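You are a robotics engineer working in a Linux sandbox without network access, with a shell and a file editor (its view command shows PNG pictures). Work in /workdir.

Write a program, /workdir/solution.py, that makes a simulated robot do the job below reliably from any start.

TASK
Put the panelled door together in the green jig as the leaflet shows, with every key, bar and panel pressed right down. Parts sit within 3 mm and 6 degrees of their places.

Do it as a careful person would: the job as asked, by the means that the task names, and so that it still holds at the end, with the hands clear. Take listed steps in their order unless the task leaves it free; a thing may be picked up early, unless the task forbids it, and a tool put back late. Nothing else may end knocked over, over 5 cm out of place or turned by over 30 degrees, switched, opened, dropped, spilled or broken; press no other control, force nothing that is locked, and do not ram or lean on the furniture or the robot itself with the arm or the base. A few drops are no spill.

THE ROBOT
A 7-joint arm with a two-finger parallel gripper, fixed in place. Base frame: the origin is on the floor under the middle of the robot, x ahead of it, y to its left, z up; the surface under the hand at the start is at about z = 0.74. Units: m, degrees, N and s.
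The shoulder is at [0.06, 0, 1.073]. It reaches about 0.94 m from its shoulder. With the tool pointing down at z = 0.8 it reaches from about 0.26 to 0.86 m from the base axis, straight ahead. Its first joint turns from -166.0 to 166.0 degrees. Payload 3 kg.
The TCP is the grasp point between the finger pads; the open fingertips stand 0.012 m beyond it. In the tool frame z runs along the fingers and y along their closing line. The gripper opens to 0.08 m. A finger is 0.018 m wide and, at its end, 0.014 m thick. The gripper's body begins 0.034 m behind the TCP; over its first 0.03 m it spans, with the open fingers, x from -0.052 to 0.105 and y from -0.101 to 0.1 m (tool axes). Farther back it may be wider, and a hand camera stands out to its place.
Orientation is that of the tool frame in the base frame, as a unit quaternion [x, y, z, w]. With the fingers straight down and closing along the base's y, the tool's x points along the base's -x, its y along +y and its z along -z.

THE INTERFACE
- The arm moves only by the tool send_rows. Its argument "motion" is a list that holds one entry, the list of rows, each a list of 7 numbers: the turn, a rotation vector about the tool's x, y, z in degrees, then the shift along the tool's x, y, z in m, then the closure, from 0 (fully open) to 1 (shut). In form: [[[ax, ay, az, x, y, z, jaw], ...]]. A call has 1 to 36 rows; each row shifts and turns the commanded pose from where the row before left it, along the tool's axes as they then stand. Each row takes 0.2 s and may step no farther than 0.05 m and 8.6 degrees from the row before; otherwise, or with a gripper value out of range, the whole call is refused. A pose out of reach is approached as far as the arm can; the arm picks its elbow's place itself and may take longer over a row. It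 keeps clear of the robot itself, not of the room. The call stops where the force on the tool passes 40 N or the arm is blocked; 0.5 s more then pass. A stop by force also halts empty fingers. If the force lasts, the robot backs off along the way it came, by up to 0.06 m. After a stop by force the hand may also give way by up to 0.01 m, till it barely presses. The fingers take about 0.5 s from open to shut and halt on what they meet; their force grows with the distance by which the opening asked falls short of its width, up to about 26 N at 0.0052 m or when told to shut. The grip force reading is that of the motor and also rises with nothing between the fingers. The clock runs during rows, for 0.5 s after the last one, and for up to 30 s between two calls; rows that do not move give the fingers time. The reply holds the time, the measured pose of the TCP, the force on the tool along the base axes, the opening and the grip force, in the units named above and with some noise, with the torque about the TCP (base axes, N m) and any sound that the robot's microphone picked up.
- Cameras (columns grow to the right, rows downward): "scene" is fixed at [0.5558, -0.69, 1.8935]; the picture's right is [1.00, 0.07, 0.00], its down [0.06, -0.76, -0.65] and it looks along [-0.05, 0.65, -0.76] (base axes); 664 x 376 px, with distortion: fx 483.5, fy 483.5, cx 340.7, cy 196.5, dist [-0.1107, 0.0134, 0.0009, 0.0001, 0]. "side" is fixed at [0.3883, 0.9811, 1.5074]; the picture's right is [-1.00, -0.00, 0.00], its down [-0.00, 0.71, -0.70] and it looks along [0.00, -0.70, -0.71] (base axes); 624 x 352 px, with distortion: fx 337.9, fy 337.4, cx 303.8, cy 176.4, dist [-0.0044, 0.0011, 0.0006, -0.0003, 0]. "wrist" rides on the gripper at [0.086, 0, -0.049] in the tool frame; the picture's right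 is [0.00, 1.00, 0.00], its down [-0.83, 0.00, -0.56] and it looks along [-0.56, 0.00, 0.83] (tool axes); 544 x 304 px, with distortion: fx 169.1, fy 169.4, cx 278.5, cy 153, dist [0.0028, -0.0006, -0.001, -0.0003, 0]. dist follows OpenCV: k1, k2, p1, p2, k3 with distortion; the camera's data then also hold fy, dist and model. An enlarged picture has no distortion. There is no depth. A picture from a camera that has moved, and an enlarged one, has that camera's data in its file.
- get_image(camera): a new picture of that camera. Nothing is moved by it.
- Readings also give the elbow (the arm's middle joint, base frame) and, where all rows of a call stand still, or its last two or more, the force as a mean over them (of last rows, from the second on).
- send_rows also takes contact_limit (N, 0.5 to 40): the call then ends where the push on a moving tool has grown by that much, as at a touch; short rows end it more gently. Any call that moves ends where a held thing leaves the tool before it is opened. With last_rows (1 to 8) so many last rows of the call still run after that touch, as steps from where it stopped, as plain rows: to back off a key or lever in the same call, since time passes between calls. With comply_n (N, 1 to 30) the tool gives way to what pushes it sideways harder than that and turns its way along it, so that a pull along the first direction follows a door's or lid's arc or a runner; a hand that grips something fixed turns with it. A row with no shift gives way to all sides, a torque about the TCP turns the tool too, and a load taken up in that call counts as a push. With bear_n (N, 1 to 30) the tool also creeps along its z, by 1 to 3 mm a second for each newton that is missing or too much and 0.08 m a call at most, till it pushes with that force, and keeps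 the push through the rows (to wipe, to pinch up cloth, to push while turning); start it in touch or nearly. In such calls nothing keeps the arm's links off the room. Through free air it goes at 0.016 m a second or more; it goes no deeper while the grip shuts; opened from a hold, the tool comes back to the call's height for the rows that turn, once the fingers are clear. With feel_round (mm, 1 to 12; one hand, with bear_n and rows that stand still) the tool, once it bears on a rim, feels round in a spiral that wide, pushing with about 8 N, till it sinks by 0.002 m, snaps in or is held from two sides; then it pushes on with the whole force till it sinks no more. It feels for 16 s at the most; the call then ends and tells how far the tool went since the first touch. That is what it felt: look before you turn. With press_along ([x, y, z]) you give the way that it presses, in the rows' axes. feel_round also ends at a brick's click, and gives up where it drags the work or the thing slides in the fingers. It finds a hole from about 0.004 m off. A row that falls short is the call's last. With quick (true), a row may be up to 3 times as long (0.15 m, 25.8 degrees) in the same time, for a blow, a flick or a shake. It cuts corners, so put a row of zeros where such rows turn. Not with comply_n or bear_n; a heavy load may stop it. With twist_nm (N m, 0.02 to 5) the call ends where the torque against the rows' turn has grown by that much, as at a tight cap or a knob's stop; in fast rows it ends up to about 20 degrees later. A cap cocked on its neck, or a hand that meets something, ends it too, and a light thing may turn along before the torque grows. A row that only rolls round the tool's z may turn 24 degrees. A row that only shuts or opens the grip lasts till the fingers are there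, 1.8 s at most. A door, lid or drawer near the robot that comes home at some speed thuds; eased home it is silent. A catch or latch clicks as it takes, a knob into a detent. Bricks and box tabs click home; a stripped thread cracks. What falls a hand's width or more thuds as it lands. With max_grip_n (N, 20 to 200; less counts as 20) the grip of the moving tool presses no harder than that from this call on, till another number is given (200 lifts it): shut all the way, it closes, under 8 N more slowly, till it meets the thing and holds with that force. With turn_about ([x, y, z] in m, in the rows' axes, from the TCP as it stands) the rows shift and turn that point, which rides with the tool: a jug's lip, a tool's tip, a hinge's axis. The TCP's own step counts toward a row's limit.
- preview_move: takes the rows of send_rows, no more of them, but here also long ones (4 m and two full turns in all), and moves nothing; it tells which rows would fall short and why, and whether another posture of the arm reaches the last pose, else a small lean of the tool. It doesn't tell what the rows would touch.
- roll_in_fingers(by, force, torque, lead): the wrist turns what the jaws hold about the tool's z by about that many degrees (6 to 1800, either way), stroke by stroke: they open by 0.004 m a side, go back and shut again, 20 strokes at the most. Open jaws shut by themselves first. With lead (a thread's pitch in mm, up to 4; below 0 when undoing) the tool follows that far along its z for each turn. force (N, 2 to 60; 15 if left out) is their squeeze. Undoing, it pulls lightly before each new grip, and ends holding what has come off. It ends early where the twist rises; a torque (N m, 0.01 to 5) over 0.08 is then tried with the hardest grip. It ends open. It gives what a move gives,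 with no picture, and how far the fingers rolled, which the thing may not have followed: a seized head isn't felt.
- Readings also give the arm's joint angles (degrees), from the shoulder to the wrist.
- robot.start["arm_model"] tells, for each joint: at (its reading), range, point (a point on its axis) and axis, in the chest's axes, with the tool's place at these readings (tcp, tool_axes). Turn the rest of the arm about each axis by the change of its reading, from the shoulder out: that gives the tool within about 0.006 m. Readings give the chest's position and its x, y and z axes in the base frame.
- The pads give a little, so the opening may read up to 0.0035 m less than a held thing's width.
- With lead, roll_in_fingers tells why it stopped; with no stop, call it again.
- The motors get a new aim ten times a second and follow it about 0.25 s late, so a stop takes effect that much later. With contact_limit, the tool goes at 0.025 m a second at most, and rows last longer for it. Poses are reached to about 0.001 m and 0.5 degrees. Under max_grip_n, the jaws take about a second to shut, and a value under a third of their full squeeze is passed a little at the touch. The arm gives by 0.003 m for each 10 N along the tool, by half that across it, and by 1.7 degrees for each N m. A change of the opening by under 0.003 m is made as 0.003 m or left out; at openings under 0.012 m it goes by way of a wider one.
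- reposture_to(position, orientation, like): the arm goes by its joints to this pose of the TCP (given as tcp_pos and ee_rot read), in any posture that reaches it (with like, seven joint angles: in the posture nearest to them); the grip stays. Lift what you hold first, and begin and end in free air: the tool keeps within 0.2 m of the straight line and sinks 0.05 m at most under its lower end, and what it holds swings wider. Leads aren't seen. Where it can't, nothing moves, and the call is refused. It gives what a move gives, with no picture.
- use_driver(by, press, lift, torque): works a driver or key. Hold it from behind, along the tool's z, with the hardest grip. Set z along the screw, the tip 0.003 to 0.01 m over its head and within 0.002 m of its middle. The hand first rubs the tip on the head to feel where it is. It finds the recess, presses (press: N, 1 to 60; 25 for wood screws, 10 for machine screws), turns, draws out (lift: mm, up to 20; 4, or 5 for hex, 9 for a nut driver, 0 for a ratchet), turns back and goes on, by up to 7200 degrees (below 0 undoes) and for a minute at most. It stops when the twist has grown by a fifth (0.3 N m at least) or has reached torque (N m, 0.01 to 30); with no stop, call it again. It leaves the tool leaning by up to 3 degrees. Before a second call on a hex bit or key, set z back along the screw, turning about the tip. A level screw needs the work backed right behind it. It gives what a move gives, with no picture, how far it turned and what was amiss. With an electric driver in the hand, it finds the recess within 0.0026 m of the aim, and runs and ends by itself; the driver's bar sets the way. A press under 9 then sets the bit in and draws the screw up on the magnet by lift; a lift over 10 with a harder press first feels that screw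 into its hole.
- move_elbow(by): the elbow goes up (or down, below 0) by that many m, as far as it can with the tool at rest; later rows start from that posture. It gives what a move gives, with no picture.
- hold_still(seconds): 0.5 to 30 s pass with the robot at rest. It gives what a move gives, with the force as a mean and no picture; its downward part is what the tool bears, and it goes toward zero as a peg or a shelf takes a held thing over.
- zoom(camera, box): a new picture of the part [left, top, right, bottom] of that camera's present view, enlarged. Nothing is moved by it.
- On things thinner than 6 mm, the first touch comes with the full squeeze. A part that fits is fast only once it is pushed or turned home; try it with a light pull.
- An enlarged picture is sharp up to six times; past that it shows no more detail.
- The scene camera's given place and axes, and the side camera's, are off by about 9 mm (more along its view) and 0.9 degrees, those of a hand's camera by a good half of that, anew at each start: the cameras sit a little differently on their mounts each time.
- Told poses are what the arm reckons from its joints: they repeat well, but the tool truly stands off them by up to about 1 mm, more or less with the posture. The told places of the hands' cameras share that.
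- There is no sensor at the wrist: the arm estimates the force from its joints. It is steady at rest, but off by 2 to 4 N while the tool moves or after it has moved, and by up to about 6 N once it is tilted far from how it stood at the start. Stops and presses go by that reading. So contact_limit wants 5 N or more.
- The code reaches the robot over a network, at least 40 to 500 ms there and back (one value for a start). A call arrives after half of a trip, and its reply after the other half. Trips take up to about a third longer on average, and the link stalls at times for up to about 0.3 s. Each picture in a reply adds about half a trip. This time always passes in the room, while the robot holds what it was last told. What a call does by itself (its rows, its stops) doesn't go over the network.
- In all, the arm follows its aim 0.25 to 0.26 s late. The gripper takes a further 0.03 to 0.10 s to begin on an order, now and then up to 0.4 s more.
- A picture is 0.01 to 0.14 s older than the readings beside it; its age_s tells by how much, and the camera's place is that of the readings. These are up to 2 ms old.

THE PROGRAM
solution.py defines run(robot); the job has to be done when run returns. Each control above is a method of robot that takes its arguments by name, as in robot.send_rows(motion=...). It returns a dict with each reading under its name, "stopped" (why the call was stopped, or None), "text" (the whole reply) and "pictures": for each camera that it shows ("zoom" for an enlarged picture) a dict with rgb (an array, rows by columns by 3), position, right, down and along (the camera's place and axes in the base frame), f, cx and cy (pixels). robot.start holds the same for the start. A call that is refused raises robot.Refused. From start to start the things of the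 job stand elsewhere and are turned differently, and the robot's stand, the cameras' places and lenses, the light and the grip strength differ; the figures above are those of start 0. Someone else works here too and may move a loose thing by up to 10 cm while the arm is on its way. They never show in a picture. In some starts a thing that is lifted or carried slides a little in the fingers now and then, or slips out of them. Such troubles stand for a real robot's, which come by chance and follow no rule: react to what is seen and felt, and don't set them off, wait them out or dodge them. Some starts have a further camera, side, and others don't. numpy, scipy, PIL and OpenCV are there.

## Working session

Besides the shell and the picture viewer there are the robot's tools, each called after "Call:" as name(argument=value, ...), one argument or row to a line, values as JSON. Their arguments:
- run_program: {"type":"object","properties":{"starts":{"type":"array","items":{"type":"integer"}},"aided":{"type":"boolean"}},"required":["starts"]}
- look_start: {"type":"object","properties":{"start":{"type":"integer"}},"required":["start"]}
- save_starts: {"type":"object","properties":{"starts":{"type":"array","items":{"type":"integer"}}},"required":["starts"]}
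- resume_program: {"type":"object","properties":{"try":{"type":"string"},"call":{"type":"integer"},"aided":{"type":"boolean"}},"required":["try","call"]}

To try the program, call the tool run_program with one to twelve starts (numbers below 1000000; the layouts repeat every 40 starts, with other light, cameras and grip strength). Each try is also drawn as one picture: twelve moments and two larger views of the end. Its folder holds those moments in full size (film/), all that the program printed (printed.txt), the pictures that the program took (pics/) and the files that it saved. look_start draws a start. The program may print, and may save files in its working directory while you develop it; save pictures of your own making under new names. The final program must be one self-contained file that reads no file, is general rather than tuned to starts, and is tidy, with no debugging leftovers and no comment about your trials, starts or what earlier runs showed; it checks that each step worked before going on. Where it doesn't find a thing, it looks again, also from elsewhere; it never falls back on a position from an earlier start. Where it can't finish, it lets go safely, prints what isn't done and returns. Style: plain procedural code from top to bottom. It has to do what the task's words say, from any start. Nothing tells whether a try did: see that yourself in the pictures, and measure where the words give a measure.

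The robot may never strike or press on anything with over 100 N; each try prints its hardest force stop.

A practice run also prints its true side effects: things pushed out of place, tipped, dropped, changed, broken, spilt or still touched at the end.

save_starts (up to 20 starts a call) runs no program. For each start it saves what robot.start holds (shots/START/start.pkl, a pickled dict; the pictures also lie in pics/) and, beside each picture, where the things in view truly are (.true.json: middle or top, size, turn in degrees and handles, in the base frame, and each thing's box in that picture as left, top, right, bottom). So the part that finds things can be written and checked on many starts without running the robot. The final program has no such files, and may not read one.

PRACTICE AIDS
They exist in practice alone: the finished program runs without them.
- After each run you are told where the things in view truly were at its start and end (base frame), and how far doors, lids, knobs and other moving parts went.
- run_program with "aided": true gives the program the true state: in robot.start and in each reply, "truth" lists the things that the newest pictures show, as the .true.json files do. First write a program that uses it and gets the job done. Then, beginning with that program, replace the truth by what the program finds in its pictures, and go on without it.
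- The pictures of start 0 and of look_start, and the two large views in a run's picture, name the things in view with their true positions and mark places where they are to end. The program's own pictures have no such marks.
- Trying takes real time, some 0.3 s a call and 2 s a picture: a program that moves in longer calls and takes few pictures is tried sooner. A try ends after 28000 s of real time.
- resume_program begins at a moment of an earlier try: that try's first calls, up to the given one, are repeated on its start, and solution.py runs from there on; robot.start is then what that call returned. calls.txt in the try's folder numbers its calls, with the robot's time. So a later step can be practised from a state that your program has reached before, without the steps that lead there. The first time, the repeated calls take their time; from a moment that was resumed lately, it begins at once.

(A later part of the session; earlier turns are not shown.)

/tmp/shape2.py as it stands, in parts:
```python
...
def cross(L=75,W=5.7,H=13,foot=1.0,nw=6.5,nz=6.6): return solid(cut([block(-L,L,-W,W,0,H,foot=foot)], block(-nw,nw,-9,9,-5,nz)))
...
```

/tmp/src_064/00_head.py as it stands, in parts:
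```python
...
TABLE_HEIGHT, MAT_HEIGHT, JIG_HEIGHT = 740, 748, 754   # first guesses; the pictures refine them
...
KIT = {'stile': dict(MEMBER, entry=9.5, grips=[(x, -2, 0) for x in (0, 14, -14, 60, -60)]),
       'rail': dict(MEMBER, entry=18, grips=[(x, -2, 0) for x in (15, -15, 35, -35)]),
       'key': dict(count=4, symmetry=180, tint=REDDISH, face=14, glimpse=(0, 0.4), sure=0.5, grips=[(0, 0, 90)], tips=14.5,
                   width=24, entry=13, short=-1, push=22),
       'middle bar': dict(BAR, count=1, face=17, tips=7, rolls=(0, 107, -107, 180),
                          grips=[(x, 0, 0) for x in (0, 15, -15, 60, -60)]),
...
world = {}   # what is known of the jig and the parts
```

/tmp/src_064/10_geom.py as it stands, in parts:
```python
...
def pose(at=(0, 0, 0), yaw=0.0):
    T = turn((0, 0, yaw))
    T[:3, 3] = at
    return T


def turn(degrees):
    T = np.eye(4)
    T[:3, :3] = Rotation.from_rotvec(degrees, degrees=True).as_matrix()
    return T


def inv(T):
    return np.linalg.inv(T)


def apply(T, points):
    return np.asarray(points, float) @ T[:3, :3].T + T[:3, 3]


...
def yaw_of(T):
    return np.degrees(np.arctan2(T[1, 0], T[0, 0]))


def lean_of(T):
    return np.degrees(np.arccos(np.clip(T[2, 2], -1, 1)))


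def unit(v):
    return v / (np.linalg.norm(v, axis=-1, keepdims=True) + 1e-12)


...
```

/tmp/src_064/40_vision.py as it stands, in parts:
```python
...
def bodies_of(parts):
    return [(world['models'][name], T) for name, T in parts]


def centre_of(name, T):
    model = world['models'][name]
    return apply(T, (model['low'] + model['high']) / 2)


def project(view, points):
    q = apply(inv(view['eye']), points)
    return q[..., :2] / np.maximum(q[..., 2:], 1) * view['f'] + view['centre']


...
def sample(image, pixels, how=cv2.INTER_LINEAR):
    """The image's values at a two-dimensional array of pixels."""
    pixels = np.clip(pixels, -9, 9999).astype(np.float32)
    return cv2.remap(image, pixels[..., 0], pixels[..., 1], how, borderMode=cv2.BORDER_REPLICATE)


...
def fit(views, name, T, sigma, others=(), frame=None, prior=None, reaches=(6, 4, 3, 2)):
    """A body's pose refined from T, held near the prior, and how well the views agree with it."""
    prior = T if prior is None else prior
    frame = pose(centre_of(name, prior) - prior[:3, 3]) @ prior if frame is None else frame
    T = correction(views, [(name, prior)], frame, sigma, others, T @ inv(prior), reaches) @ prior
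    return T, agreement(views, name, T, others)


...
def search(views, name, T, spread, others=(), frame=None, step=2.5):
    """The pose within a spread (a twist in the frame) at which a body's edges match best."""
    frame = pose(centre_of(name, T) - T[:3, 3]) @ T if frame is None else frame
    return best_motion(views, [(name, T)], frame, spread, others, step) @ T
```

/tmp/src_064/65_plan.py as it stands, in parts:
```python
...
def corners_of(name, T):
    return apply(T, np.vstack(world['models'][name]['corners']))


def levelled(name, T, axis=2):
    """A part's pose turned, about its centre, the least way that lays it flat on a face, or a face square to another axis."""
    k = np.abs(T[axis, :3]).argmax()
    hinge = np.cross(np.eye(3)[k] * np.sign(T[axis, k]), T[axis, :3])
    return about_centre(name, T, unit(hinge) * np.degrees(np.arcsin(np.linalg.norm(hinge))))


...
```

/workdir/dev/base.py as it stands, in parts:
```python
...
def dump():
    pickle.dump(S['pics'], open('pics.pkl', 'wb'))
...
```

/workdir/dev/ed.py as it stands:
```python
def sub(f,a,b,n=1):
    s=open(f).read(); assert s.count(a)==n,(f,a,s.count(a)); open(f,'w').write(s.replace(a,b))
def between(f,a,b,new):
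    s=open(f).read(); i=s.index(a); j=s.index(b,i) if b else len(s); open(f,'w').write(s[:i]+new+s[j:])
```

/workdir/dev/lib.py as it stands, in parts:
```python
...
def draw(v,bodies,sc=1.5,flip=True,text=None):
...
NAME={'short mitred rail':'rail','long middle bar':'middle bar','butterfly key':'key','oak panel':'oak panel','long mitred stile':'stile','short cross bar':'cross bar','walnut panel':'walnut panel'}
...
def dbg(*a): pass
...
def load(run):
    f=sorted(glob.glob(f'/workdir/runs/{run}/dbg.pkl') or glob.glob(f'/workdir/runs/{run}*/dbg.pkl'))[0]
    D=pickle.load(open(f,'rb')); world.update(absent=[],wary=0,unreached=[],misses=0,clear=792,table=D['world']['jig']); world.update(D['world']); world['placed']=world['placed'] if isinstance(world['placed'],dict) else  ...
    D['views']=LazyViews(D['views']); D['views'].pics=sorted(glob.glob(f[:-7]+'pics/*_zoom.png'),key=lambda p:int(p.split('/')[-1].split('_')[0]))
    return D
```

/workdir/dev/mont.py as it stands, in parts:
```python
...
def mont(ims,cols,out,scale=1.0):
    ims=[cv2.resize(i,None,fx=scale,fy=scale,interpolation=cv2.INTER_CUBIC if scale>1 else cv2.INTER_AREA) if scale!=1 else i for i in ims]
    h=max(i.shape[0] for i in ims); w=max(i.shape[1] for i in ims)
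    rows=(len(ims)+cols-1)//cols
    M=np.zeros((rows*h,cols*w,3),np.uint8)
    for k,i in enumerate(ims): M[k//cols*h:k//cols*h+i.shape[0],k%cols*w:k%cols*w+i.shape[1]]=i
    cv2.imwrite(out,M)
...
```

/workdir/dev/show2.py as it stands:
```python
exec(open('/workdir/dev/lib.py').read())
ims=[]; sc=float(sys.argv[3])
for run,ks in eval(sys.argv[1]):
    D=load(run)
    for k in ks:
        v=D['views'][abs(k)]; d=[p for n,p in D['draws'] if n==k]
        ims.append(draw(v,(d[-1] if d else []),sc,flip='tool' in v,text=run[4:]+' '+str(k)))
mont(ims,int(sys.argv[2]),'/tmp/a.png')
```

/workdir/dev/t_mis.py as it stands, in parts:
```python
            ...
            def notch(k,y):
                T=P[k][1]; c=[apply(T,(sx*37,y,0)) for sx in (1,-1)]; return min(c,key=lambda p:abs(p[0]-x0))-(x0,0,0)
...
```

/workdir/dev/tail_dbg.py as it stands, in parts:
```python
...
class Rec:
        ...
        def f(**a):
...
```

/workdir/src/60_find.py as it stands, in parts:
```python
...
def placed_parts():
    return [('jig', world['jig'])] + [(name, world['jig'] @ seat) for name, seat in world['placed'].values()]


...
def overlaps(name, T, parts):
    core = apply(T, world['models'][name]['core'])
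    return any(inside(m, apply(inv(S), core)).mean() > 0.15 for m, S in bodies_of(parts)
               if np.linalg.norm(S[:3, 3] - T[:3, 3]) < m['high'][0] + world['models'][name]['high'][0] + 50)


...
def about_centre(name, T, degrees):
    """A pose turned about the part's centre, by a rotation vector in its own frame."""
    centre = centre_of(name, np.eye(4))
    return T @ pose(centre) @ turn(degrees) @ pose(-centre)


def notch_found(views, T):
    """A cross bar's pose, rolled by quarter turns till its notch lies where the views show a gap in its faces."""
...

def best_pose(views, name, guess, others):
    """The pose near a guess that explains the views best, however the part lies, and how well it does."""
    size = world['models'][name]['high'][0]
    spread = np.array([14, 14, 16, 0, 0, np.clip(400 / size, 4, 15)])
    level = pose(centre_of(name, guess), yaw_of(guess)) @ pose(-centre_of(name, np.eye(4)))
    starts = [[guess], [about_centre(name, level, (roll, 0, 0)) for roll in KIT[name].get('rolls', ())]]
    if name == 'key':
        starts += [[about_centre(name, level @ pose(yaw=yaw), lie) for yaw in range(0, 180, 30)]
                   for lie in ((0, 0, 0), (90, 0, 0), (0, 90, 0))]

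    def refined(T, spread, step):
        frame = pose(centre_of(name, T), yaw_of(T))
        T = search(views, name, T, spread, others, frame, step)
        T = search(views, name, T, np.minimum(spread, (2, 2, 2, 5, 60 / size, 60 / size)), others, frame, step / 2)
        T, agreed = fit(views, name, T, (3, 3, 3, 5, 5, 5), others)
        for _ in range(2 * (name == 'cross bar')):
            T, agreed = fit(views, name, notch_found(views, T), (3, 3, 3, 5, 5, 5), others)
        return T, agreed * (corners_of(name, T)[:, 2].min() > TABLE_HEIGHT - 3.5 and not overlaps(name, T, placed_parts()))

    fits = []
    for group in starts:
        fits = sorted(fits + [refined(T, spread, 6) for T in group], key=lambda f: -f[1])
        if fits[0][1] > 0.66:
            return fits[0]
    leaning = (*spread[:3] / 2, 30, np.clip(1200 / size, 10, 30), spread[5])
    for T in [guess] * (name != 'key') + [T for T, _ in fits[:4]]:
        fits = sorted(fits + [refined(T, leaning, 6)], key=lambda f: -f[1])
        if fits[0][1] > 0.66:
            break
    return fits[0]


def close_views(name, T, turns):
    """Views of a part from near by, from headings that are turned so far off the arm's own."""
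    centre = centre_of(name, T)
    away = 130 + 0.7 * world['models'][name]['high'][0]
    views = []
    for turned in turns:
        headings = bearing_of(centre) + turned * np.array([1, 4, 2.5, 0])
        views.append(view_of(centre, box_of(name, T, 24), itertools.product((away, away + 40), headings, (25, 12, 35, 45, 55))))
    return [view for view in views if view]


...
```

```bash
cd /workdir && f(){ echo "== $1"; awk "/===== $2 /,0" runs/$1/dbg.txt | grep "LOST\|DROP\|STOP\|plan\|examine\|REFUSED\|grip\|last look\|rolled\|slid\|Error" | cut -c1-125 | sed 's/np.float64//' | head -$3; }; f 064_start174 9 26; f 064_start164 16 16; f 064_start159 8 24; f 064_start165 10 20
```

```text
== 064_start174
468|v98 examine cross bar [514.96  91.28 759.31] 135.03 0.35 moved 2.12
472|v100 examine cross bar [516.79  90.28 760.48] 135.82 0.36 moved 2.32
478|v103 examine cross bar [459.09  83.05 758.71] 129.32 0.30 moved 2.43
484|v106 examine cross bar [517.49  81.1  758.64] 130.15 0.34 moved 8.07
488|v108 examine cross bar [515.87  79.79 759.15] 123.94 0.30 moved 2.09
494|v110 examine cross bar [774.92  11.54 754.7 ] 21.61 0.23 moved 22.82
501|v113 examine cross bar [ 408.99 -408.79  746.93] 3.61 0.89 moved 2.35
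501|v113 plan fit [-19.    0.   14.5   0.  180.    0. ] (12, 10)
504|v114 last look [ 409.26 -408.66  747.26] 3.44 0.77
508|v114 grip 11.50 [-0.16  0.44 -0.15  0.11  0.    0.06] [ 0.4 -1.3  0.4]
511|v114 DROP cross bar [87.48 -4.58 43.17] 62.54
516|v116 examine cross bar [ 461.27 -234.03  793.87] 171.22 0.42 moved 11.50
520|v118 examine cross bar [ 471.72 -235.84  767.33] 179.59 0.39 moved 28.31
526|v121 examine cross bar [ 459.31 -288.53  763.02] 4.05 0.90 moved 0.89
526|v121 plan None None None
531|v121 slid [ -0.28 -28.     0.  ] [ -0.69 -28.21  -4.85] [-0.6 -0.8  1.4] None
536|v123 examine cross bar [ 458.9  -309.43  744.78] 90.94 0.81 moved 24.91
540|v125 examine cross bar [ 458.54 -309.35  745.85] 93.92 0.83 moved 0.82
540|v125 plan None None None
545|v125 slid [ -1.56 -27.96   0.  ] [ -1.08 -28.13  -3.47] [-0.3 -0.8  1.5] None
550|v127 examine cross bar [ 458.6  -334.03  756.34] 154.58 0.33 moved 8.87
554|v129 examine cross bar [ 457.57 -317.99  753.2 ] 137.02 0.86 moved 14.60
554|v129 plan None None None
559|v129 slid [ -1.48 -27.96   0.  ] [ -1.64 -28.05  -6.61] [0.  0.2 0.4] None
564|v131 examine cross bar [ 457.11 -328.18  753.01] 178.66 0.68 moved 22.50
568|v133 examine cross bar [ 456.82 -328.37  752.59] 179.05 0.77 moved 0.55
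== 064_start164
788|v160 examine walnut panel [716.84 242.98 746.44] 9.35 0.59 moved 2.37
788|v160 plan fit [   0.      0.     24.5  -127.28  127.28    0.  ] (34, 10)
791|v161 last look [717.36 243.72 745.84] 10.11 0.81
795|v161 grip 33.10 [ 0.07  0.06 -0.23 -0.07  0.04 -0.05] [0.3 0.7 0.9]
798|v161 DROP walnut panel [121.96   5.81  45.56] 49.07
803|v163 examine walnut panel [623.6  271.3  781.19] 8.73 0.21 moved 15.51
809|v166 examine walnut panel [697.7  228.97 758.45] 17.57 0.37 moved 11.07
813|v168 examine walnut panel [697.43 229.11 758.64] 16.83 0.25 moved 0.32
831|v177 examine walnut panel [697.4  229.24 758.7 ] 16.30 0.36 moved 7.95
835|v179 examine walnut panel [697.21 229.06 759.72] 16.47 0.30 moved 1.01
851|v187 examine walnut panel [697.42 229.06 758.96] 16.54 0.38 moved 10.38
855|v189 examine walnut panel [697.12 229.11 759.63] 16.80 0.30 moved 0.71
871|v197 examine walnut panel [696.04 229.79 763.19] 10.71 0.28 moved 15.10
887|v205 examine walnut panel [697.92 228.89 758.34] 16.95 0.36 moved 7.25
891|v207 examine walnut panel [696.9  229.27 759.89] 17.08 0.28 moved 1.85
907|v215 examine walnut panel [697.56 229.07 758.73] 16.68 0.34 moved 8.05
== 064_start159
366|v79 examine middle bar [676.19  91.44 747.32] 2.23 0.87 moved 0.69
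366|v79 plan fit [  0.   0.  19.   0. 180.   0.] (12, 10)
369|v80 last look [676.32  91.4  747.41] 1.50 0.85
373|v80 grip 11.30 [ 0.14 -0.66 -0.4   0.16  0.2   0.06] [ 3.3 -0.7 -0.2]
376|v80 DROP middle bar [100.94  -6.01  42.54] 89.16
381|v82 examine middle bar [589.8  196.22 771.02] 106.77 0.23 moved 19.28
387|v85 examine middle bar [653.28 123.09 750.46] 108.18 0.81 moved 9.42
391|v87 examine middle bar [653.4  123.21 750.01] 108.46 0.78 moved 0.52
391|v87 plan shift [   0.02   10.36    5.6    -0.15 -105.51  145.72] ((18.000000000000007), 16)
394|v88 last look [653.49 123.16 750.23] 108.27 0.77
398|v88 grip 17.70 [ 0.39 -0.82 -1.89  0.14 -0.06  0.11] [ 1.7 -0.8  4.2]
410|v91 examine middle bar [259.5  524.99 750.  ] 96.02 0.44 moved 17.56
414|v93 examine middle bar [255.75 523.93 752.12] 113.19 0.32 moved 4.35
420|v96 examine middle bar [255.29 521.24 750.84] 101.48 0.43 moved 8.47
424|v98 examine middle bar [268.04 513.27 758.59] 110.09 0.41 moved 7.14
429|v100 examine middle bar [124.03 732.38 758.6 ] 143.12 0.33 moved 14.01
432|v101 examine middle bar [133.4  735.98 765.9 ] 137.10 0.34 moved 13.01
438|v104 examine middle bar [373.35 427.21 788.08] 178.07 0.25 moved 27.01
444|v107 examine middle bar [719.97  -3.14 751.61] 112.15 0.20 moved 12.85
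450|v110 examine middle bar [626.29 143.76 763.79] 132.43 0.00 moved 22.11
456|v113 examine middle bar [624.1  144.83 775.95] 179.19 0.21 moved 18.02
460|v115 examine middle bar [1004.24 -165.01  747.57] 1.40 0.34 moved 17.49
462|v116 examine middle bar [ 998.68 -162.74  751.94] 0.23 0.31 moved 7.36
468|v119 examine middle bar [686.85  35.7  740.71] 2.89 0.12 moved 15.87
== 064_start165
430|v84 examine cross bar [672.99 132.63 746.11] 5.42 0.86 moved 2.35
430|v84 plan fit [-19.    0.   14.5   0.  180.    0. ] (12, 10)
433|v85 last look [672.91 132.73 746.43] 5.30 0.64
437|v85 grip 11.60 [ 0.68 -0.46 -0.2  -0.04  0.11  0.01] [-3.   0.   0.2]
440|v85 DROP cross bar [66.99 -2.21 43.37] 111.52
445|v87 examine cross bar [560.65 323.81 788.95] 130.67 0.29 moved 21.31
451|v90 examine cross bar [612.75 242.78 753.53] 175.25 0.39 moved 7.90
455|v92 examine cross bar [619.51 237.06 750.9 ] 114.22 0.49 moved 2.64
461|v95 examine cross bar [579.87 457.18 755.81] 78.08 0.29 moved 2.79
467|v98 examine cross bar [260.38 438.   759.33] 141.66 0.21 moved 9.09
473|v101 examine cross bar [615.55 261.94 799.26] 111.56 0.34 moved 22.56
477|v103 examine cross bar [613.36 250.16 795.72] 128.90 0.35 moved 13.63
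483|v106 examine cross bar [739.83  -0.62 742.45] 178.81 0.00 moved 26.62
491|v109 examine cross bar [826.34 400.36 772.96] 172.62 0.15 moved 19.17
497|v112 examine cross bar [553.46 161.02 775.91] 172.66 0.24 moved 21.42
503|v115 examine cross bar [804.05 165.13 758.5 ] 119.82 0.12 moved 7.38
509|v118 examine cross bar [612.22 243.16 754.01] 153.84 0.47 moved 28.81
513|v120 examine cross bar [613.59 242.29 753.67] 172.10 0.42 moved 2.39
521|v124 examine cross bar [661.24 270.07 771.45] 171.28 0.17 moved 20.32
529|v128 examine cross bar [841.33 205.18 747.28] 111.27 0.22 moved 15.23
```

```bash
cd /workdir && export OMP_NUM_THREADS=1 && awk -F'|' '$1>=568' runs/064_start174/dbg.txt | grep "LOST\|DROP\|STOP\|plan\|examine\|REFUSED\|grip\|last look\|rolled\|slid\|Error" | cut -c1-125 | sed 's/np.float64//' | head -40; python dev/show2.py "[('064_start164',[164,165,166]),('064_start159',[90,91,96]),('064_start165',[88,91,92])]" 3 0.8
```

```text
568|v133 examine cross bar [ 456.82 -328.37  752.59] 179.05 0.77 moved 0.55
568|v133 plan shift [ 19.02   0.    -1.45  -0.27   0.   180.  ] ((11.600000000000016), 8)
571|v134 last look [ 456.75 -328.41  752.49] 178.99 0.68
575|v134 grip 11.00 [ 0.02  0.16 -6.06  0.12  0.06 -0.07] [ 1.  -0.4  1.1]
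587|v137 examine cross bar [ 409.01 -408.85  760.66] 176.08 0.79 moved 0.60
593|v137 rolled [ 0.67 -2.74  4.12] None
599|v139 examine cross bar [ 408.9  -410.04  760.44] 176.08 0.80 moved 1.22
606|v139 rolled [ 0.75 -0.37 -0.12] None
611|v141 examine cross bar [ 409.06 -408.4   760.83] 176.23 0.76 moved 1.68
618|v141 rolled [ 0.36  0.01 -0.06] None
623|v143 examine cross bar [ 409.43 -407.21  760.34] 176.10 0.80 moved 1.36
630|v143 rolled [ 0.14 -0.44  0.06] None
635|v145 examine cross bar [ 411.75 -422.73  748.11] 26.55 0.67 moved 13.25
639|v147 examine cross bar [ 412.08 -416.99  747.77] 2.18 0.87 moved 2.59
639|v147 plan fit [-19.    0.   14.5   0.  180.    0. ] (12, 10)
642|v148 last look [ 412.25 -416.98  747.91] 1.98 0.80
645|v148 grip 22.10 [-0.41 -1.15 -9.49  0.    0.11  0.07] [ 0.9 -1.6  2.3]
654|v151 examine cross bar [ 412.11 -417.03  748.  ] 2.55 0.81 moved 0.45
654|v151 plan None None None
659|v151 slid [ 12.61 -25.     0.  ] [ 12.02 -24.68  -3.37] [ 1.1 -3.2  0.5] None
664|v153 examine cross bar [ 414.58 -422.98  753.15] 88.18 0.87 moved 16.58
668|v155 examine cross bar [ 414.61 -423.07  753.16] 89.38 0.95 moved 0.16
668|v155 plan shift [ 18.97  -8.64   6.55 -90.     0.15  -0.15] ((13.100000000000009), 8)
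671|v156 last look [ 414.7  -423.18  753.01] 89.67 0.72
674|v156 grip 21.00 [  0.34  -0.03 -10.31   0.23  -0.2   -0.14] [-0.3 -1.4  0.5]
683|v159 examine cross bar [ 414.72 -423.13  752.75] 88.54 0.82 moved 1.74
683|v159 plan shift [ 18.95  -8.6    6.55 -90.     0.27  -0.27] ((13.100000000000001), 4)
686|v160 last look [ 414.85 -423.17  752.72] 88.69 0.88
690|v160 grip 12.30 [-0.12  0.09 -0.33  0.02  0.23  0.11] [-0.2 -1.5  2.3]
```

View /tmp/a.png

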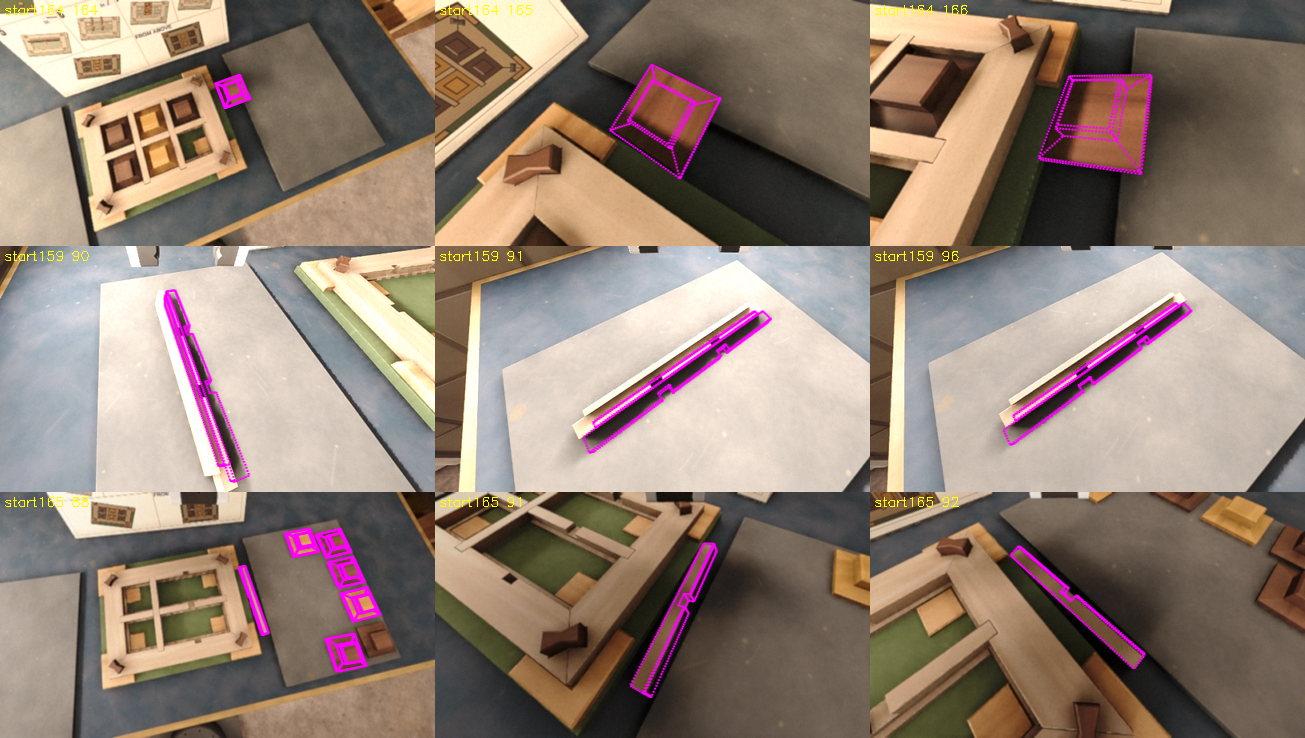

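```bash
cd /workdir && for r in runs/061_* runs/063_* runs/04[0-9]_start* ; do n=$(grep -c "LOST" $r/dbg.txt 2>/dev/null); [ "${n:-0}" -gt 0 ] && echo "${r#runs/}: $(grep LOST $r/dbg.txt | sed 's/.*LOST //' | tr -s ' ' | tr '\n' ';' | cut -c1-220)"; done; ls -d runs/04[0-9]_start* | wc -l; for r in runs/061_* runs/063_*; do echo -n "${r#runs/}: "; awk '/=====/{s=$3} /-- call/{c[s]++} END{for(k in c) if(c[k]>2) printf "%s:%d ",k,c[k]}' $r/dbg.txt; echo -n "| "; done
```

```text
061_start106: rail [-296.68 23.93 38.14];
061_start111: stile [-432.09 -19.89 39.77];
061_start112: walnut panel [193.03 50.66 42.92];
061_start56: key [-193.91 66.65 38.24];
063_start113: oak panel [348.96 100.12 36.19];walnut panel [146.94 -18.8 40.14];
063_start122: key [-224.87 87.92 36.64];
063_start125: rail [-272.12 17.39 39.38];cross bar [78.37 2.1 38.77];
063_start132: key [-121.69 86.08 37.42];
063_start150: key [-288.42 38.88 91.83];
041_start83: stile [-16.45 84.68 38.25];
045_start83: stile [-359.75 26.8 38.33];
045_start88: walnut panel [266.7 -24.14 41.45];
045_start91: stile [-450.06 5.89 45.87];cross bar [ 1.41 6.68 38.8 ];
045_start92: stile [-330.65 21.36 38.65];cross bar [111.8 4.03 38.48];
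045_start94: cross bar [310.02 -55.61 37.72];cross bar [35.65 -0.04 37.03];
045_start97: cross bar [214.36 -0.86 37.81];cross bar [-184.71 35.12 37.98];
047_start2: cross bar [298.05 -22.31 37.24];
049_start91: stile [ -7.64 -73.61 42.02];
049_start92: rail [-271.59 19.57 37.92];oak panel [221.94 34.44 40.46];oak panel [257.13 94.82 40.92];walnut panel [ 361.07 -166.09 37.84];
049_start94: walnut panel [-60.05 38.52 37.98];
049_start97: cross bar [-121.06 41.59 37.26];
48
061_start105: 4:3 | 061_start106: | 061_start107: | 061_start108: 7:3 | 061_start109: 0:3 | 061_start110: 5:4 7:14 | 061_start111: 5:3 | 061_start112: | 061_start114: | 061_start115: | 061_start116: | 061_start56: 5:4 7:3 | 063_start113: 12:3 16:3 | 063_start117: | 063_start118: | 063_start119: | 063_start120: | 063_start121: | 063_start122: 5:4 | 063_start124: | 063_start125: 3:3 9:6 | 063_start129: | 063_start132: | 063_start150: 4:3 6:3 7:3 | 
```

```bash
cd /workdir && export OMP_NUM_THREADS=1 && cat > dev/t_bar.py <<'EOF'
exec(open('/workdir/dev/lib.py').read())
ims=[]
for run,vs,name,tn in (('064_start159',(90,91),'middle bar','long middle bar'),('064_start159',(92,93),'middle bar','long middle bar'),('064_start165',(91,92),'cross bar','short cross bar'),('064_start165',(119,120),'cross bar','short cross bar')):
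    D=load(run); zooms=[o for k,a,o in D['log'] if k=='zoom']
    t=zooms[vs[0]]['truth']; t=t['things'] if isinstance(t,dict) else t
    T0=[p for n,p in D['draws'] if n==vs[1]][-1][0][1]
    x=min((x for x in t if x['name']==tn),key=lambda x:np.linalg.norm(np.array(x['centre'])*1000-T0[:3,3]))
    print({k:v for k,v in x.items() if k!='box'})
    views=[D['views'][v] for v in vs]; others=bodies_of(placed_parts()); res=[]
    yaw=yaw_of(T0)
    for roll in (0,73,90,107,180,-107,-90,-73):
        T=about_centre(name,pose(np.array(x['centre'])*1000,yaw)@pose(-centre_of(name,np.eye(4))),(roll,0,0))
        T=search(views,name,T,(3,3,3,8,0,3),others,step=2)
        T,a=fit(views,name,T,(3,3,3,5,5,5),others); res.append((a,T)); print('  ',roll,'%.2f'%a,centre_of(name,T),'%.0f'%lean_of(T),end=';')
    print(); a,T=max(res,key=lambda r:r[0])
    for v in views: ims.append(draw(v,[(name,T)] if v is views[1] else [],1.1))
mont(ims[:2]+ims[4:6],2,'/tmp/a.png')
EOF
python dev/t_bar.py
```

```text
{'name': 'long middle bar', 'centre': [0.254, 0.527, 0.756], 'size': [0.224, 0.02, 0.018], 'yaw': 51.0, 'tilt': 108, 'foot_top_z': [0.744, 0.769]}
   0 0.17 [253.61 530.77 754.73] 15;   73 0.78 [254.69 525.65 755.2 ] 109;   90 0.79 [254.71 525.8  755.33] 110;   107 0.42 [254.96 525.05 754.77] 127;   180 0.41 [253.36 524.59 752.07] 172;   -107 0.29 [254.85 529.53 748.45] 96;   -90 0.32 [253.56 528.42 752.9 ] 98;   -73 0.30 [253.31 526.16 754.11] 70;
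{'name': 'long middle bar', 'centre': [0.254, 0.527, 0.756], 'size': [0.224, 0.02, 0.018], 'yaw': 51.0, 'tilt': 108, 'foot_top_z': [0.744, 0.769]}
   0 0.20 [253.31 532.4  752.39] 11;   73 0.55 [255.74 524.75 753.64] 91;   90 0.73 [254.59 525.6  756.64] 109;   107 0.71 [254.51 525.58 756.8 ] 110;   180 0.41 [253.5  524.77 753.5 ] 171;   -107 0.26 [256.44 529.19 759.58] 108;   -90 0.19 [253.15 530.97 752.26] 91;   -73 0.32 [254.45 526.65 757.11] 67;
{'name': 'short cross bar', 'centre': [0.614, 0.243, 0.746], 'size': [0.15, 0.012, 0.013], 'yaw': 49.0, 'tilt': 0, 'foot_top_z': [0.74, 0.753]}
   0 0.74 [614.27 241.53 746.28] 17;   73 0.39 [613.56 242.17 744.43] 84;   90 0.58 [612.52 243.04 745.85] 99;   107 0.58 [612.45 243.1  745.99] 100;   180 0.28 [613.7  242.1  746.84] 171;   -107 0.51 [614.09 241.69 745.92] 97;   -90 0.50 [613.51 242.2  745.11] 89;   -73 0.59 [613.1  242.63 744.9 ] 84;
{'name': 'short cross bar', 'centre': [0.614, 0.243, 0.746], 'size': [0.15, 0.012, 0.013], 'yaw': 49.0, 'tilt': 0, 'foot_top_z': [0.74, 0.753]}
   0 0.71 [614.16 241.69 746.89] 16;   73 0.46 [613.38 242.28 745.21] 84;   90 0.67 [612.36 243.18 746.52] 99;   107 0.63 [612.28 243.27 746.72] 100;   180 0.31 [613.06 242.55 746.62] 180;   -107 0.57 [613.99 241.76 746.73] 97;   -90 0.61 [612.96 242.7  745.55] 84;   -73 0.63 [612.92 242.73 745.55] 83;
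```

View /tmp/a.png

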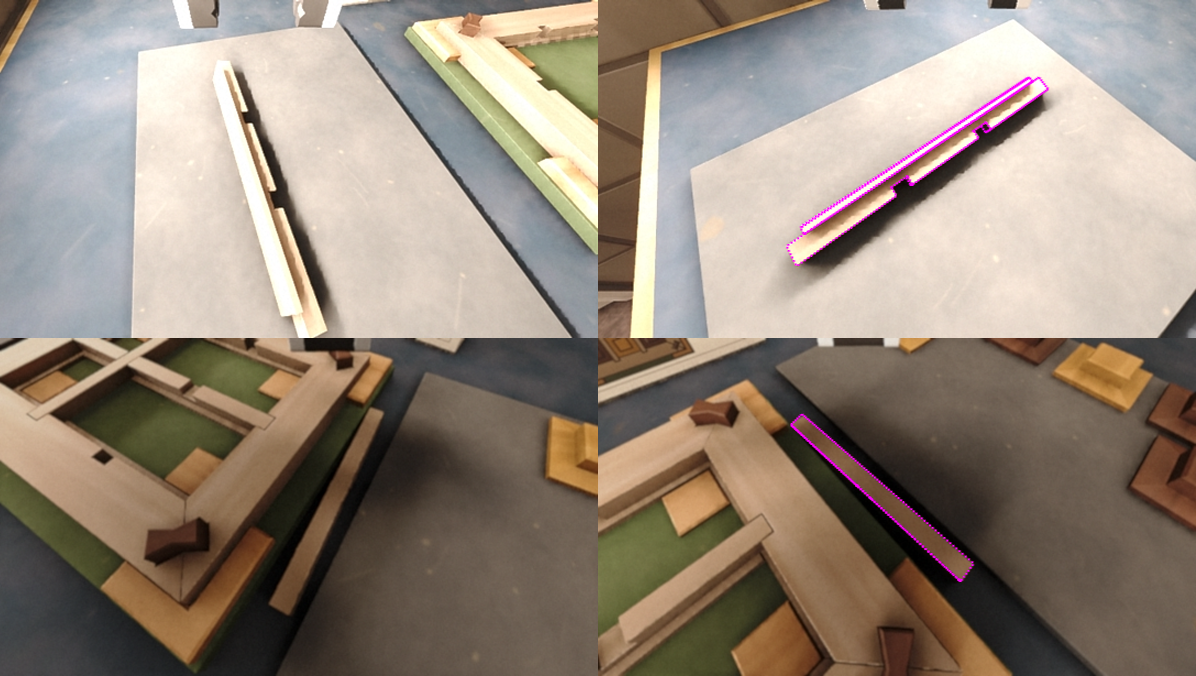

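```bash
cd /workdir && export OMP_NUM_THREADS=1 && cat > dev/t_bar2.py <<'EOF'
exec(open('/workdir/dev/lib.py').read())
import re
def cases():
    for run in sys.argv[1:]:
        D=load(run); txt=open(f'/workdir/runs/{run}/dbg.txt').read(); zooms=[o for k,a,o in D['log'] if k=='zoom']; last=None; count=0
        for m in re.finditer(r'^(\d+)\|v(\d+) examine (\w+ bar) .*\] (\S+) (\S+) moved',txt,re.M):
            vn,name,agreed=int(m.group(2)),m.group(3),float(m.group(5))
            n=max(int(x) for x in re.findall(r'-- call (\d+)',txt[:m.start()])); world.update(D['snaps'][n][0])
            T0=[p for k,p in D['draws'] if k==vn][-1][0][1]
            t=zooms[vn]['truth']; t=t['things'] if isinstance(t,dict) else t
            t=[x for x in t if NAME.get(x['name'])==name]
            if not t: continue
            x=min(t,key=lambda x:np.linalg.norm(np.array(x['centre'])*1000-centre_of(name,T0))); c=np.array(x['centre'])*1000
            if np.linalg.norm(c-centre_of(name,T0))>25 or agreed>0.66: continue
            if np.abs(apply(inv(world['jig']),c)[:2]).max()<40 and c[2]<768: continue
            count+=1
            if count>4: break
            views=[D['views'][k] for k in (vn-1,vn) if any(a==k and len(p)==1 and np.allclose(p[0][1],T0) for a,p in D['draws'])]
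            yield run,vn,name,views,T0,agreed,c,x['tilt']
for run,vn,name,views,T0,agreed,c,tilt in cases():
    t=time.time(); T,a=best_pose(views,name,T0,bodies_of(placed_parts()))
    print(run[:12],vn,name[:5],'was %.2f err %.0f | now %.2f err %.1f lean %.0f/%d  %.0fs'%(agreed,np.linalg.norm(c-centre_of(name,T0)),a,np.linalg.norm(c-centre_of(name,T)),lean_of(T),tilt,time.time()-t),flush=True)
EOF
python dev/t_bar2.py $(ls runs | grep '^064\|^060\|^059\|^063_start125') > /tmp/b0.txt; cat /tmp/b0.txt
```

```text
059_start11 98 middl was 0.59 err 3 | now 0.56 err 3.8 lean 4/0  3s
059_start14 87 middl was 0.47 err 3 | now 0.74 err 0.5 lean 118/118  0s
059_start14 96 middl was 0.53 err 1 | now 0.53 err 1.1 lean 1/0  2s
059_start7 96 middl was 0.45 err 11 | now 0.79 err 1.7 lean 110/108  0s
059_start7 103 middl was 0.65 err 3 | now 0.65 err 2.6 lean 110/108  3s
059_start8 121 middl was 0.36 err 24 | now 0.49 err 14.2 lean 6/6  2s
060_start20 92 cross was 0.44 err 4 | now 0.56 err 2.6 lean 109/90  4s
060_start20 94 cross was 0.59 err 1 | now 0.59 err 1.3 lean 179/90  3s
060_start23 150 middl was 0.30 err 15 | now 0.79 err 1.1 lean 5/5  1s
063_start125 84 middl was 0.51 err 6 | now 0.76 err 1.2 lean 3/3  1s
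063_start125 102 cross was 0.64 err 1 | now 0.64 err 1.3 lean 179/180  4s
064_start128 100 middl was 0.60 err 5 | now 0.61 err 5.6 lean 4/3  2s
064_start159 91 middl was 0.44 err 16 | now 0.39 err 16.1 lean 96/108  2s
064_start159 93 middl was 0.32 err 14 | now 0.33 err 13.7 lean 113/108  2s
064_start159 96 middl was 0.43 err 16 | now 0.44 err 13.4 lean 1/108  1s
064_start159 98 middl was 0.41 err 11 | now 0.43 err 13.3 lean 129/108  2s
064_start160 96 middl was 0.43 err 19 | now 0.58 err 3.6 lean 6/90  3s
064_start160 120 cross was 0.57 err 1 | now 0.57 err 1.2 lean 179/90  4s
064_start160 126 cross was 0.55 err 1 | now 0.55 err 0.9 lean 179/90  4s
064_start160 133 cross was 0.51 err 1 | now 0.66 err 0.7 lean 171/90  0s
064_start165 90 cross was 0.39 err 1 | now 0.40 err 1.5 lean 175/0  5s
064_start165 92 cross was 0.49 err 3 | now 0.53 err 2.7 lean 111/0  4s
064_start165 118 cross was 0.47 err 3 | now 0.47 err 2.8 lean 153/0  5s
064_start165 120 cross was 0.42 err 2 | now 0.43 err 3.5 lean 114/0  4s
064_start169 94 middl was 0.23 err 15 | now 0.52 err 3.5 lean 3/5  2s
064_start174 127 cross was 0.33 err 14 | now 0.77 err 1.5 lean 135/139  2s
064_start8 121 middl was 0.45 err 11 | now 0.71 err 1.1 lean 5/2  0s
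```

```bash
cd /workdir && export OMP_NUM_THREADS=1 && cp src/60_find.py /tmp/60_find_064.py && python - <<'EOF'
exec(open('dev/ed.py').read())
between('src/60_find.py','def best_pose(','def close_views(','''def best_pose(views, name, guess, others):
    """The pose near a guess that explains the views best, however the part lies, and how well it does."""
    size = world['models'][name]['high'][0]
    spread = np.array([14, 14, 16, 0, 0, np.clip(400 / size, 4, 15)])
    leaning = (*spread[:3] / 2, 30, np.clip(1200 / size, 10, 30), spread[5])

    def laid(T, degrees, aside=0.0):
        level = pose(centre_of(name, T), yaw_of(T)) @ pose((0, aside, 0) - centre_of(name, np.eye(4)))
        return about_centre(name, level, degrees)

    def refined(T, spread, step):
        frame = pose(centre_of(name, T), yaw_of(T))
        T = search(views, name, T, spread, others, frame, step)
        T = search(views, name, T, np.minimum(spread, (2, 2, 2, 5, 60 / size, 60 / size)), others, frame, step / 2)
        T, agreed = plain = fit(views, name, T, (3, 3, 3, 5, 5, 5), others)
        for _ in range(2 * (name == 'cross bar')):
            T, agreed = fit(views, name, notch_found(views, T), (3, 3, 3, 5, 5, 5), others)
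        T, agreed = plain if plain[1] > agreed + 0.12 else (T, agreed)
        return T, agreed * (corners_of(name, T)[:, 2].min() > TABLE_HEIGHT - 3.5 and not overlaps(name, T, placed_parts()))

    def rounds():
        rolls = [(roll, 0, 0) for roll in KIT[name].get('rolls', ())]
        yield [refined(guess, spread, 6)]
        yield [refined(laid(guess, roll), spread, 6) for roll in rolls]
        for lie in ((0, 0, 0), (90, 0, 0), (0, 90, 0)) * (name == 'key'):
            yield [refined(laid(pose(centre_of(name, guess), yaw_of(guess) + yaw) @ pose((0, 0, -12.5)), lie), spread, 6)
                   for yaw in range(0, 180, 30)]
        for T in [guess] * (name != 'key') + [T for T, _ in fits[:4]]:
            yield [refined(T, leaning, 6)]
        # A bar's shadow can draw a wide search off, so narrow ones follow on either side.
        T, agreed = fits[0]
        for aside in (0, 7, -7, 14, -14) * (agreed > 0.3):
            yield [refined(laid(T, roll, aside), (6, 4, 8, 0, 0, 2), 3) for roll in rolls]

    fits = []
    for found in rounds():
        fits = sorted(fits + found, key=lambda f: -f[1])
        if fits[0][1] > 0.66:
            break
    return fits[0]


''')
sub('src/60_find.py',"(0, 7, -7, 14, -14) * (agreed > 0.3)","(0, 7, -7, 14, -14) if agreed > 0.3 else ()")
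sub('src/60_find.py',"""            yield [refined(laid(pose(centre_of(name, guess), yaw_of(guess) + yaw) @ pose((0, 0, -12.5)), lie), spread, 6)
                   for yaw in range(0, 180, 30)]
""","""            yield [refined(laid(guess, lie, yaw=yaw), spread, 6) for yaw in range(0, 180, 30)]
""")
sub('src/60_find.py',"""    def laid(T, degrees, aside=0.0):
        level = pose(centre_of(name, T), yaw_of(T)) @""","""    def laid(T, degrees, aside=0.0, yaw=0.0):
        level = pose(centre_of(name, T), yaw_of(T) + yaw) @""")
EOF
L=$(ls runs | grep '^064\|^060\|^059\|^063_start125'); (python dev/t_bar2.py $(echo "$L" | head -27) > /tmp/b1.txt & python dev/t_bar2.py $(echo "$L" | tail -n +28) > /tmp/b2.txt; wait); cat /tmp/b1.txt /tmp/b2.txt
```

```text
059_start11 98 middl was 0.59 err 3 | now 0.63 err 2.8 lean 3/0  7s
059_start14 87 middl was 0.47 err 3 | now 0.74 err 0.5 lean 118/118  0s
059_start14 96 middl was 0.53 err 1 | now 0.54 err 0.9 lean 1/0  5s
059_start7 96 middl was 0.45 err 11 | now 0.79 err 1.7 lean 110/108  0s
059_start7 103 middl was 0.65 err 3 | now 0.67 err 2.4 lean 110/108  5s
059_start8 121 middl was 0.36 err 24 | now 0.49 err 14.2 lean 6/6  7s
060_start20 92 cross was 0.44 err 4 | now 0.61 err 0.8 lean 89/90  9s
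060_start20 94 cross was 0.59 err 1 | now 0.72 err 0.7 lean 1/90  1s
060_start23 150 middl was 0.30 err 15 | now 0.79 err 1.1 lean 5/5  1s
063_start125 84 middl was 0.51 err 6 | now 0.76 err 1.2 lean 3/3  1s
063_start125 102 cross was 0.64 err 1 | now 0.83 err 1.4 lean 1/180  2s
064_start128 100 middl was 0.60 err 5 | now 0.62 err 4.3 lean 4/3  6s
064_start159 91 middl was 0.44 err 16 | now 0.79 err 1.5 lean 110/108  4s
064_start159 93 middl was 0.32 err 14 | now 0.75 err 1.6 lean 110/108  4s
064_start159 96 middl was 0.43 err 16 | now 0.85 err 1.4 lean 109/108  3s
064_start159 98 middl was 0.41 err 11 | now 0.84 err 1.4 lean 109/108  3s
064_start160 96 middl was 0.43 err 19 | now 0.67 err 3.4 lean 106/90  4s
064_start160 120 cross was 0.57 err 1 | now 0.76 err 1.2 lean 1/90  2s
064_start160 126 cross was 0.55 err 1 | now 0.75 err 0.9 lean 1/90  2s
064_start160 133 cross was 0.51 err 1 | now 0.66 err 0.7 lean 171/90  0s
064_start165 90 cross was 0.39 err 1 | now 0.86 err 1.1 lean 4/0  2s
064_start165 92 cross was 0.49 err 3 | now 0.71 err 1.1 lean 2/0  2s
064_start165 118 cross was 0.47 err 3 | now 0.87 err 1.2 lean 5/0  2s
064_start165 120 cross was 0.42 err 2 | now 0.75 err 1.0 lean 3/0  2s
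064_start169 94 middl was 0.23 err 15 | now 0.64 err 1.2 lean 6/5  6s
064_start174 127 cross was 0.33 err 14 | now 0.77 err 1.5 lean 135/139  1s
064_start8 121 middl was 0.45 err 11 | now 0.71 err 1.1 lean 5/2  0s
```

```bash
cd /workdir && export OMP_NUM_THREADS=1 && python - <<'EOF'
exec(open('dev/ed.py').read())
sub('src/60_find.py',"        T, agreed = plain if plain[1] > agreed + 0.12 else (T, agreed)\n","")
sub('src/60_find.py',"T, agreed = plain = fit(","T, agreed = fit(")
EOF
cat > dev/t_notch.py <<'EOF'
exec(open('/workdir/dev/lib.py').read())
name='cross bar'
D=load('064_start165')
for vs in ((89,90),(91,92),(117,118),(119,120)):
    views=[D['views'][v] for v in vs]; others=bodies_of(placed_parts())
    T0=[p for n,p in D['draws'] if n==vs[1]][-1][0][1]
    T=pose((614,242,746.5),yaw_of(T0))@pose(-centre_of(name,np.eye(4)))
    T=search(views,name,T,(3,3,3,0,0,3),others,step=2); T,a=fit(views,name,T,(3,3,3,1,5,5),others)
    print(vs,a,lean_of(T),lean_of(notch_found(views,T)))
    normals = np.repeat([(0, 0, 1), (0, 1, 0), (0, 0, -1), (0, -1, 0)], 4, 0)
    ring = normals * (0, 5.8, 6.5) + np.cross(normals, (1, 0, 0)) * np.tile((-4, -2, 2, 4), 4)[:, None]
    frame = T @ pose((0, 0, 6.5))
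    lines = apply(frame, ring[:, None] + np.outer(range(-16, 17), (1, 0, 0)))
    for view in views:
        raw=sample(cv2.blur(view['image'], (2, 2)), project(view, lines)); colours = np.log(raw + 8)
        plain = np.linspace(colours[:, :5].mean(1), colours[:, -5:].mean(1), colours.shape[1], axis=1)
        uneven = np.sort(np.linalg.norm(colours - plain, axis=2))[:, -3]
        facing = normals @ unit(apply(inv(frame), view['eye'][:3, 3]))
        k=facing>0.25
        print('  ',np.flatnonzero(k),facing[k][::4],uneven[k],raw.mean((1,2))[k].round())
EOF
python dev/t_notch.py
```

```text
(89, 90) 0.8194264057965752 0.4783420320676003 179.52165796793238
   [0 1 2 3 4 5 6 7] [0.91 0.35] [0.12 0.11 0.12 0.13 0.3  0.32 0.54 0.52] [91. 92. 90. 91. 18.  7.  5.  4.]
   [0 1 2 3] [0.91] [0.23 0.23 0.2  0.2 ] [88. 87. 85. 85.]
(91, 92) 0.7375063862722023 0.18109715285962177 179.81890284714038
   [0 1 2 3] [0.91] [0.32 0.28 0.29 0.31] [77. 77. 74. 73.]
   [0 1 2 3 4 5 6 7] [0.91 0.3 ] [0.1  0.08 0.06 0.07 0.34 0.34 0.48 0.6 ] [84. 85. 83. 84. 35. 17.  4.  3.]
(117, 118) 0.8140104281957223 0.295984739215965 179.70401526078405
   [0 1 2 3 4 5 6 7] [0.91 0.39] [0.16 0.16 0.13 0.16 0.4  0.32 0.32 0.4 ] [82. 82. 79. 79. 16.  5.  2.  1.]
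   [0 1 2 3] [0.95] [0.16 0.16 0.17 0.17] [116. 116. 112. 111.]
(119, 120) 0.7607584046632841 0.2629653272573853 179.73703467274262
   [0 1 2 3] [0.91] [0.3  0.31 0.29 0.34] [79. 79. 76. 76.]
   [0 1 2 3 4 5 6 7] [0.91 0.29] [0.13 0.09 0.09 0.1  0.12 0.26 0.49 0.57] [89. 90. 89. 90. 32. 15.  5.  5.]
```

```bash
cd /workdir && export OMP_NUM_THREADS=1 && cat > dev/t_notch2.py <<'EOF'
exec(open('/workdir/dev/lib.py').read())
import re,os
out=[]; name='cross bar'
normals = np.repeat([(0, 0, 1), (0, 1, 0), (0, 0, -1), (0, -1, 0)], 4, 0)
ring = normals * (0, 5.8, 6.5) + np.cross(normals, (1, 0, 0)) * np.tile((-4, -2, 2, 4), 4)[:, None]
for run in sorted(os.listdir('/workdir/runs')):
    if run<'040' or not os.path.exists(f'/workdir/runs/{run}/dbg.pkl'): continue
    txt=open(f'/workdir/runs/{run}/dbg.txt').read()
    if 'examine cross' not in txt: continue
    try: D=load(run)
    except Exception as e: continue
    zooms=[o for k,a,o in D['log'] if k=='zoom']
    if len(D['views'].pics)!=len(D['views']): continue
    for m in re.finditer(r'^(\d+)\|v(\d+) examine cross bar .*\] (\S+) (\S+) moved',txt,re.M):
        vn=int(m.group(2)); t=zooms[vn].get('truth')
        if not t: continue
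        t=t['things'] if isinstance(t,dict) else t; t=[x for x in t if x['name']=='short cross bar']
        T0=[p for k,p in D['draws'] if k==vn][-1][0][1]
        if not t: continue
        x=min(t,key=lambda x:np.linalg.norm(np.array(x['centre'])*1000-centre_of(name,T0))); c=np.array(x['centre'])*1000
        if np.linalg.norm(c-centre_of(name,T0))>4 or abs((x['tilt']+45)%90-45)>12: continue
        views=[D['views'][k] for k in (vn-1,vn) if any(a==k and len(p)==1 and np.allclose(p[0][1],T0) for a,p in D['draws'])]
        T=T0
        if abs((lean_of(T)+45)%90-45)>14:
            T=levelled(name,T); T=search(views,name,T,(3,3,3,0,0,2),step=2); T,_=fit(views,name,T,(3,3,3,1,5,5))
        frame = T @ pose((0, 0, 6.5)); lines = apply(frame, ring[:, None] + np.outer(range(-24, 25), (1, 0, 0)))
        out.append((run,vn,x['tilt'],T,[(sample(cv2.blur(v['image'], (2, 2)), project(v, lines)),normals @ unit(apply(inv(frame), v['eye'][:3, 3]))) for v in views]))
pickle.dump(out,open('/tmp/notch.pkl','wb')); print(len(out),np.bincount([round(o[2]/90) for o in out]))
EOF
time python dev/t_notch2.py
cat > dev/t_notch3.py <<'EOF'
exec(open('/workdir/dev/lib.py').read())
from scipy.ndimage import gaussian_filter1d as g1
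C=pickle.load(open('/tmp/notch.pkl','rb'))
normals = np.repeat([(0, 0, 1), (0, 1, 0), (0, 0, -1), (0, -1, 0)], 4, 0)
ring = normals * (0, 5.8, 6.5) + np.cross(normals, (1, 0, 0)) * np.tile((-4, -2, 2, 4), 4)[:, None]
def old(raw,off):
    c=np.log(raw[:,8:-8]+off); p=np.linspace(c[:, :5].mean(1), c[:, -5:].mean(1), c.shape[1], axis=1)
    return np.sort(np.linalg.norm(c-p,axis=2))[:,-3]
def step(raw,off,w):
    c=np.log(raw[:,12:-12]+off); return np.linalg.norm(c[:,w:]-c[:,:-w],axis=2).max(1)
def curv(raw,off,s):
    c=np.log(raw+off); return np.sort(np.linalg.norm(c-g1(c,s,axis=1),axis=2)[:,12:-12])[:,-3]
def test(f,thr):
    bad=[]; ms=[]
    for run,vn,tilt,T,V in C:
        gaps=sum(np.maximum(fa-0.25,0)*np.clip(f(raw)/thr-1,-1,1) for raw,fa in V)
        sc=np.array([gaps @ np.sign(apply(turn((-r,0,0)),ring)[:,2]) for r in (0,90,180,270)])
        ok=np.array([abs(lean_of(about_centre('cross bar',T,(r,0,0)))-tilt)<45 for r in (0,90,180,270)])
        m=sc[~ok].min()-sc[ok].min(); ms.append(m)
        if m<=0: bad.append('%s:%d(%d)'%(run[:3]+run[9:],vn,tilt))
    return len(bad),np.percentile(ms,(2,5,15)).round(1),' '.join(bad[:7])
for off in (8,30):
    for thr in (0.1,0.13): print('old',off,thr,*test(lambda r:old(r,off),thr))
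    for thr in (0.06,0.09,0.12): print('step',off,thr,*test(lambda r:step(r,off,2),thr))
    for thr in (0.03,0.045,0.06): print('curv',off,thr,*test(lambda r:curv(r,off,3),thr))
EOF
python dev/t_notch3.py
```

```text
348 [279  56  13]
old 8 0.1 30 [-4.  -1.5  1.6] 04592:97(90) 04592:99(90) 05915:114(0) 05915:124(0) 05915:128(0) 0596:118(90) 0596:126(0)
old 8 0.13 17 [-2.3  0.1  2.4] 0596:126(0) 06019:111(0) 06020:92(90) 06020:94(90) 064160:120(90) 064160:122(90) 064160:126(90)
step 8 0.06 117 [-5.9 -4.3 -2.2] 04580:120(12) 04580:122(12) 04580:168(0) 04586:92(0) 04586:99(0) 04591:96(0) 04591:113(0)
step 8 0.09 34 [-2.2 -0.9  0.6] 04592:97(90) 04592:99(90) 05911:134(0) 05915:118(0) 0596:108(0) 0596:118(90) 0596:120(90)
step 8 0.12 10 [-0.2  0.6  1.8] 04592:97(90) 04592:99(90) 0596:124(0) 0596:126(0) 06020:92(90) 064160:120(90) 064160:122(90)
curv 8 0.03 82 [-2.9 -1.7 -0.6] 04580:168(0) 04591:96(0) 04591:113(0) 04592:97(90) 04592:99(90) 04599:88(0) 04980:94(0)
curv 8 0.045 8 [-0.2  0.8  1.3] 04592:97(90) 05911:134(0) 0596:118(90) 0596:120(90) 0596:124(0) 0596:126(0) 064160:122(90)
curv 8 0.06 2 [1.1 1.9 2.3] 0596:126(0) 064160:122(90)
old 30 0.1 19 [-2.5 -0.2  2.4] 0596:126(0) 06019:103(90) 06019:111(0) 06020:92(90) 06020:94(90) 06024:141(0) 064160:120(90)
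old 30 0.13 9 [-0.2  1.1  3.1] 06020:94(90) 064160:122(90) 064165:90(0) 064165:92(0) 064165:118(0) 064165:120(0) 064165:186(0)
step 30 0.06 81 [-3.3 -2.5 -0.7] 04580:122(12) 04580:168(0) 04591:96(0) 04591:113(0) 04592:97(90) 04592:99(90) 04599:88(0)
step 30 0.09 11 [-0.4  0.4  1.3] 04592:97(90) 04592:99(90) 0596:120(90) 0596:124(0) 0596:126(0) 06020:92(90) 064160:120(90)
step 30 0.12 1 [1.1 1.6 2.3] 064160:122(90)
curv 30 0.03 28 [-1.1 -0.5  0.3] 04591:96(0) 04591:113(0) 04592:97(90) 04592:99(90) 04599:88(0) 04991:102(0) 04991:109(0)
curv 30 0.045 2 [1.  1.6 2. ] 0596:126(0) 064160:122(90)
curv 30 0.06 1 [2.  2.6 2.9] 064160:122(90)
real	0m15.644s
user	0m13.249s
sys	0m0.647s
```

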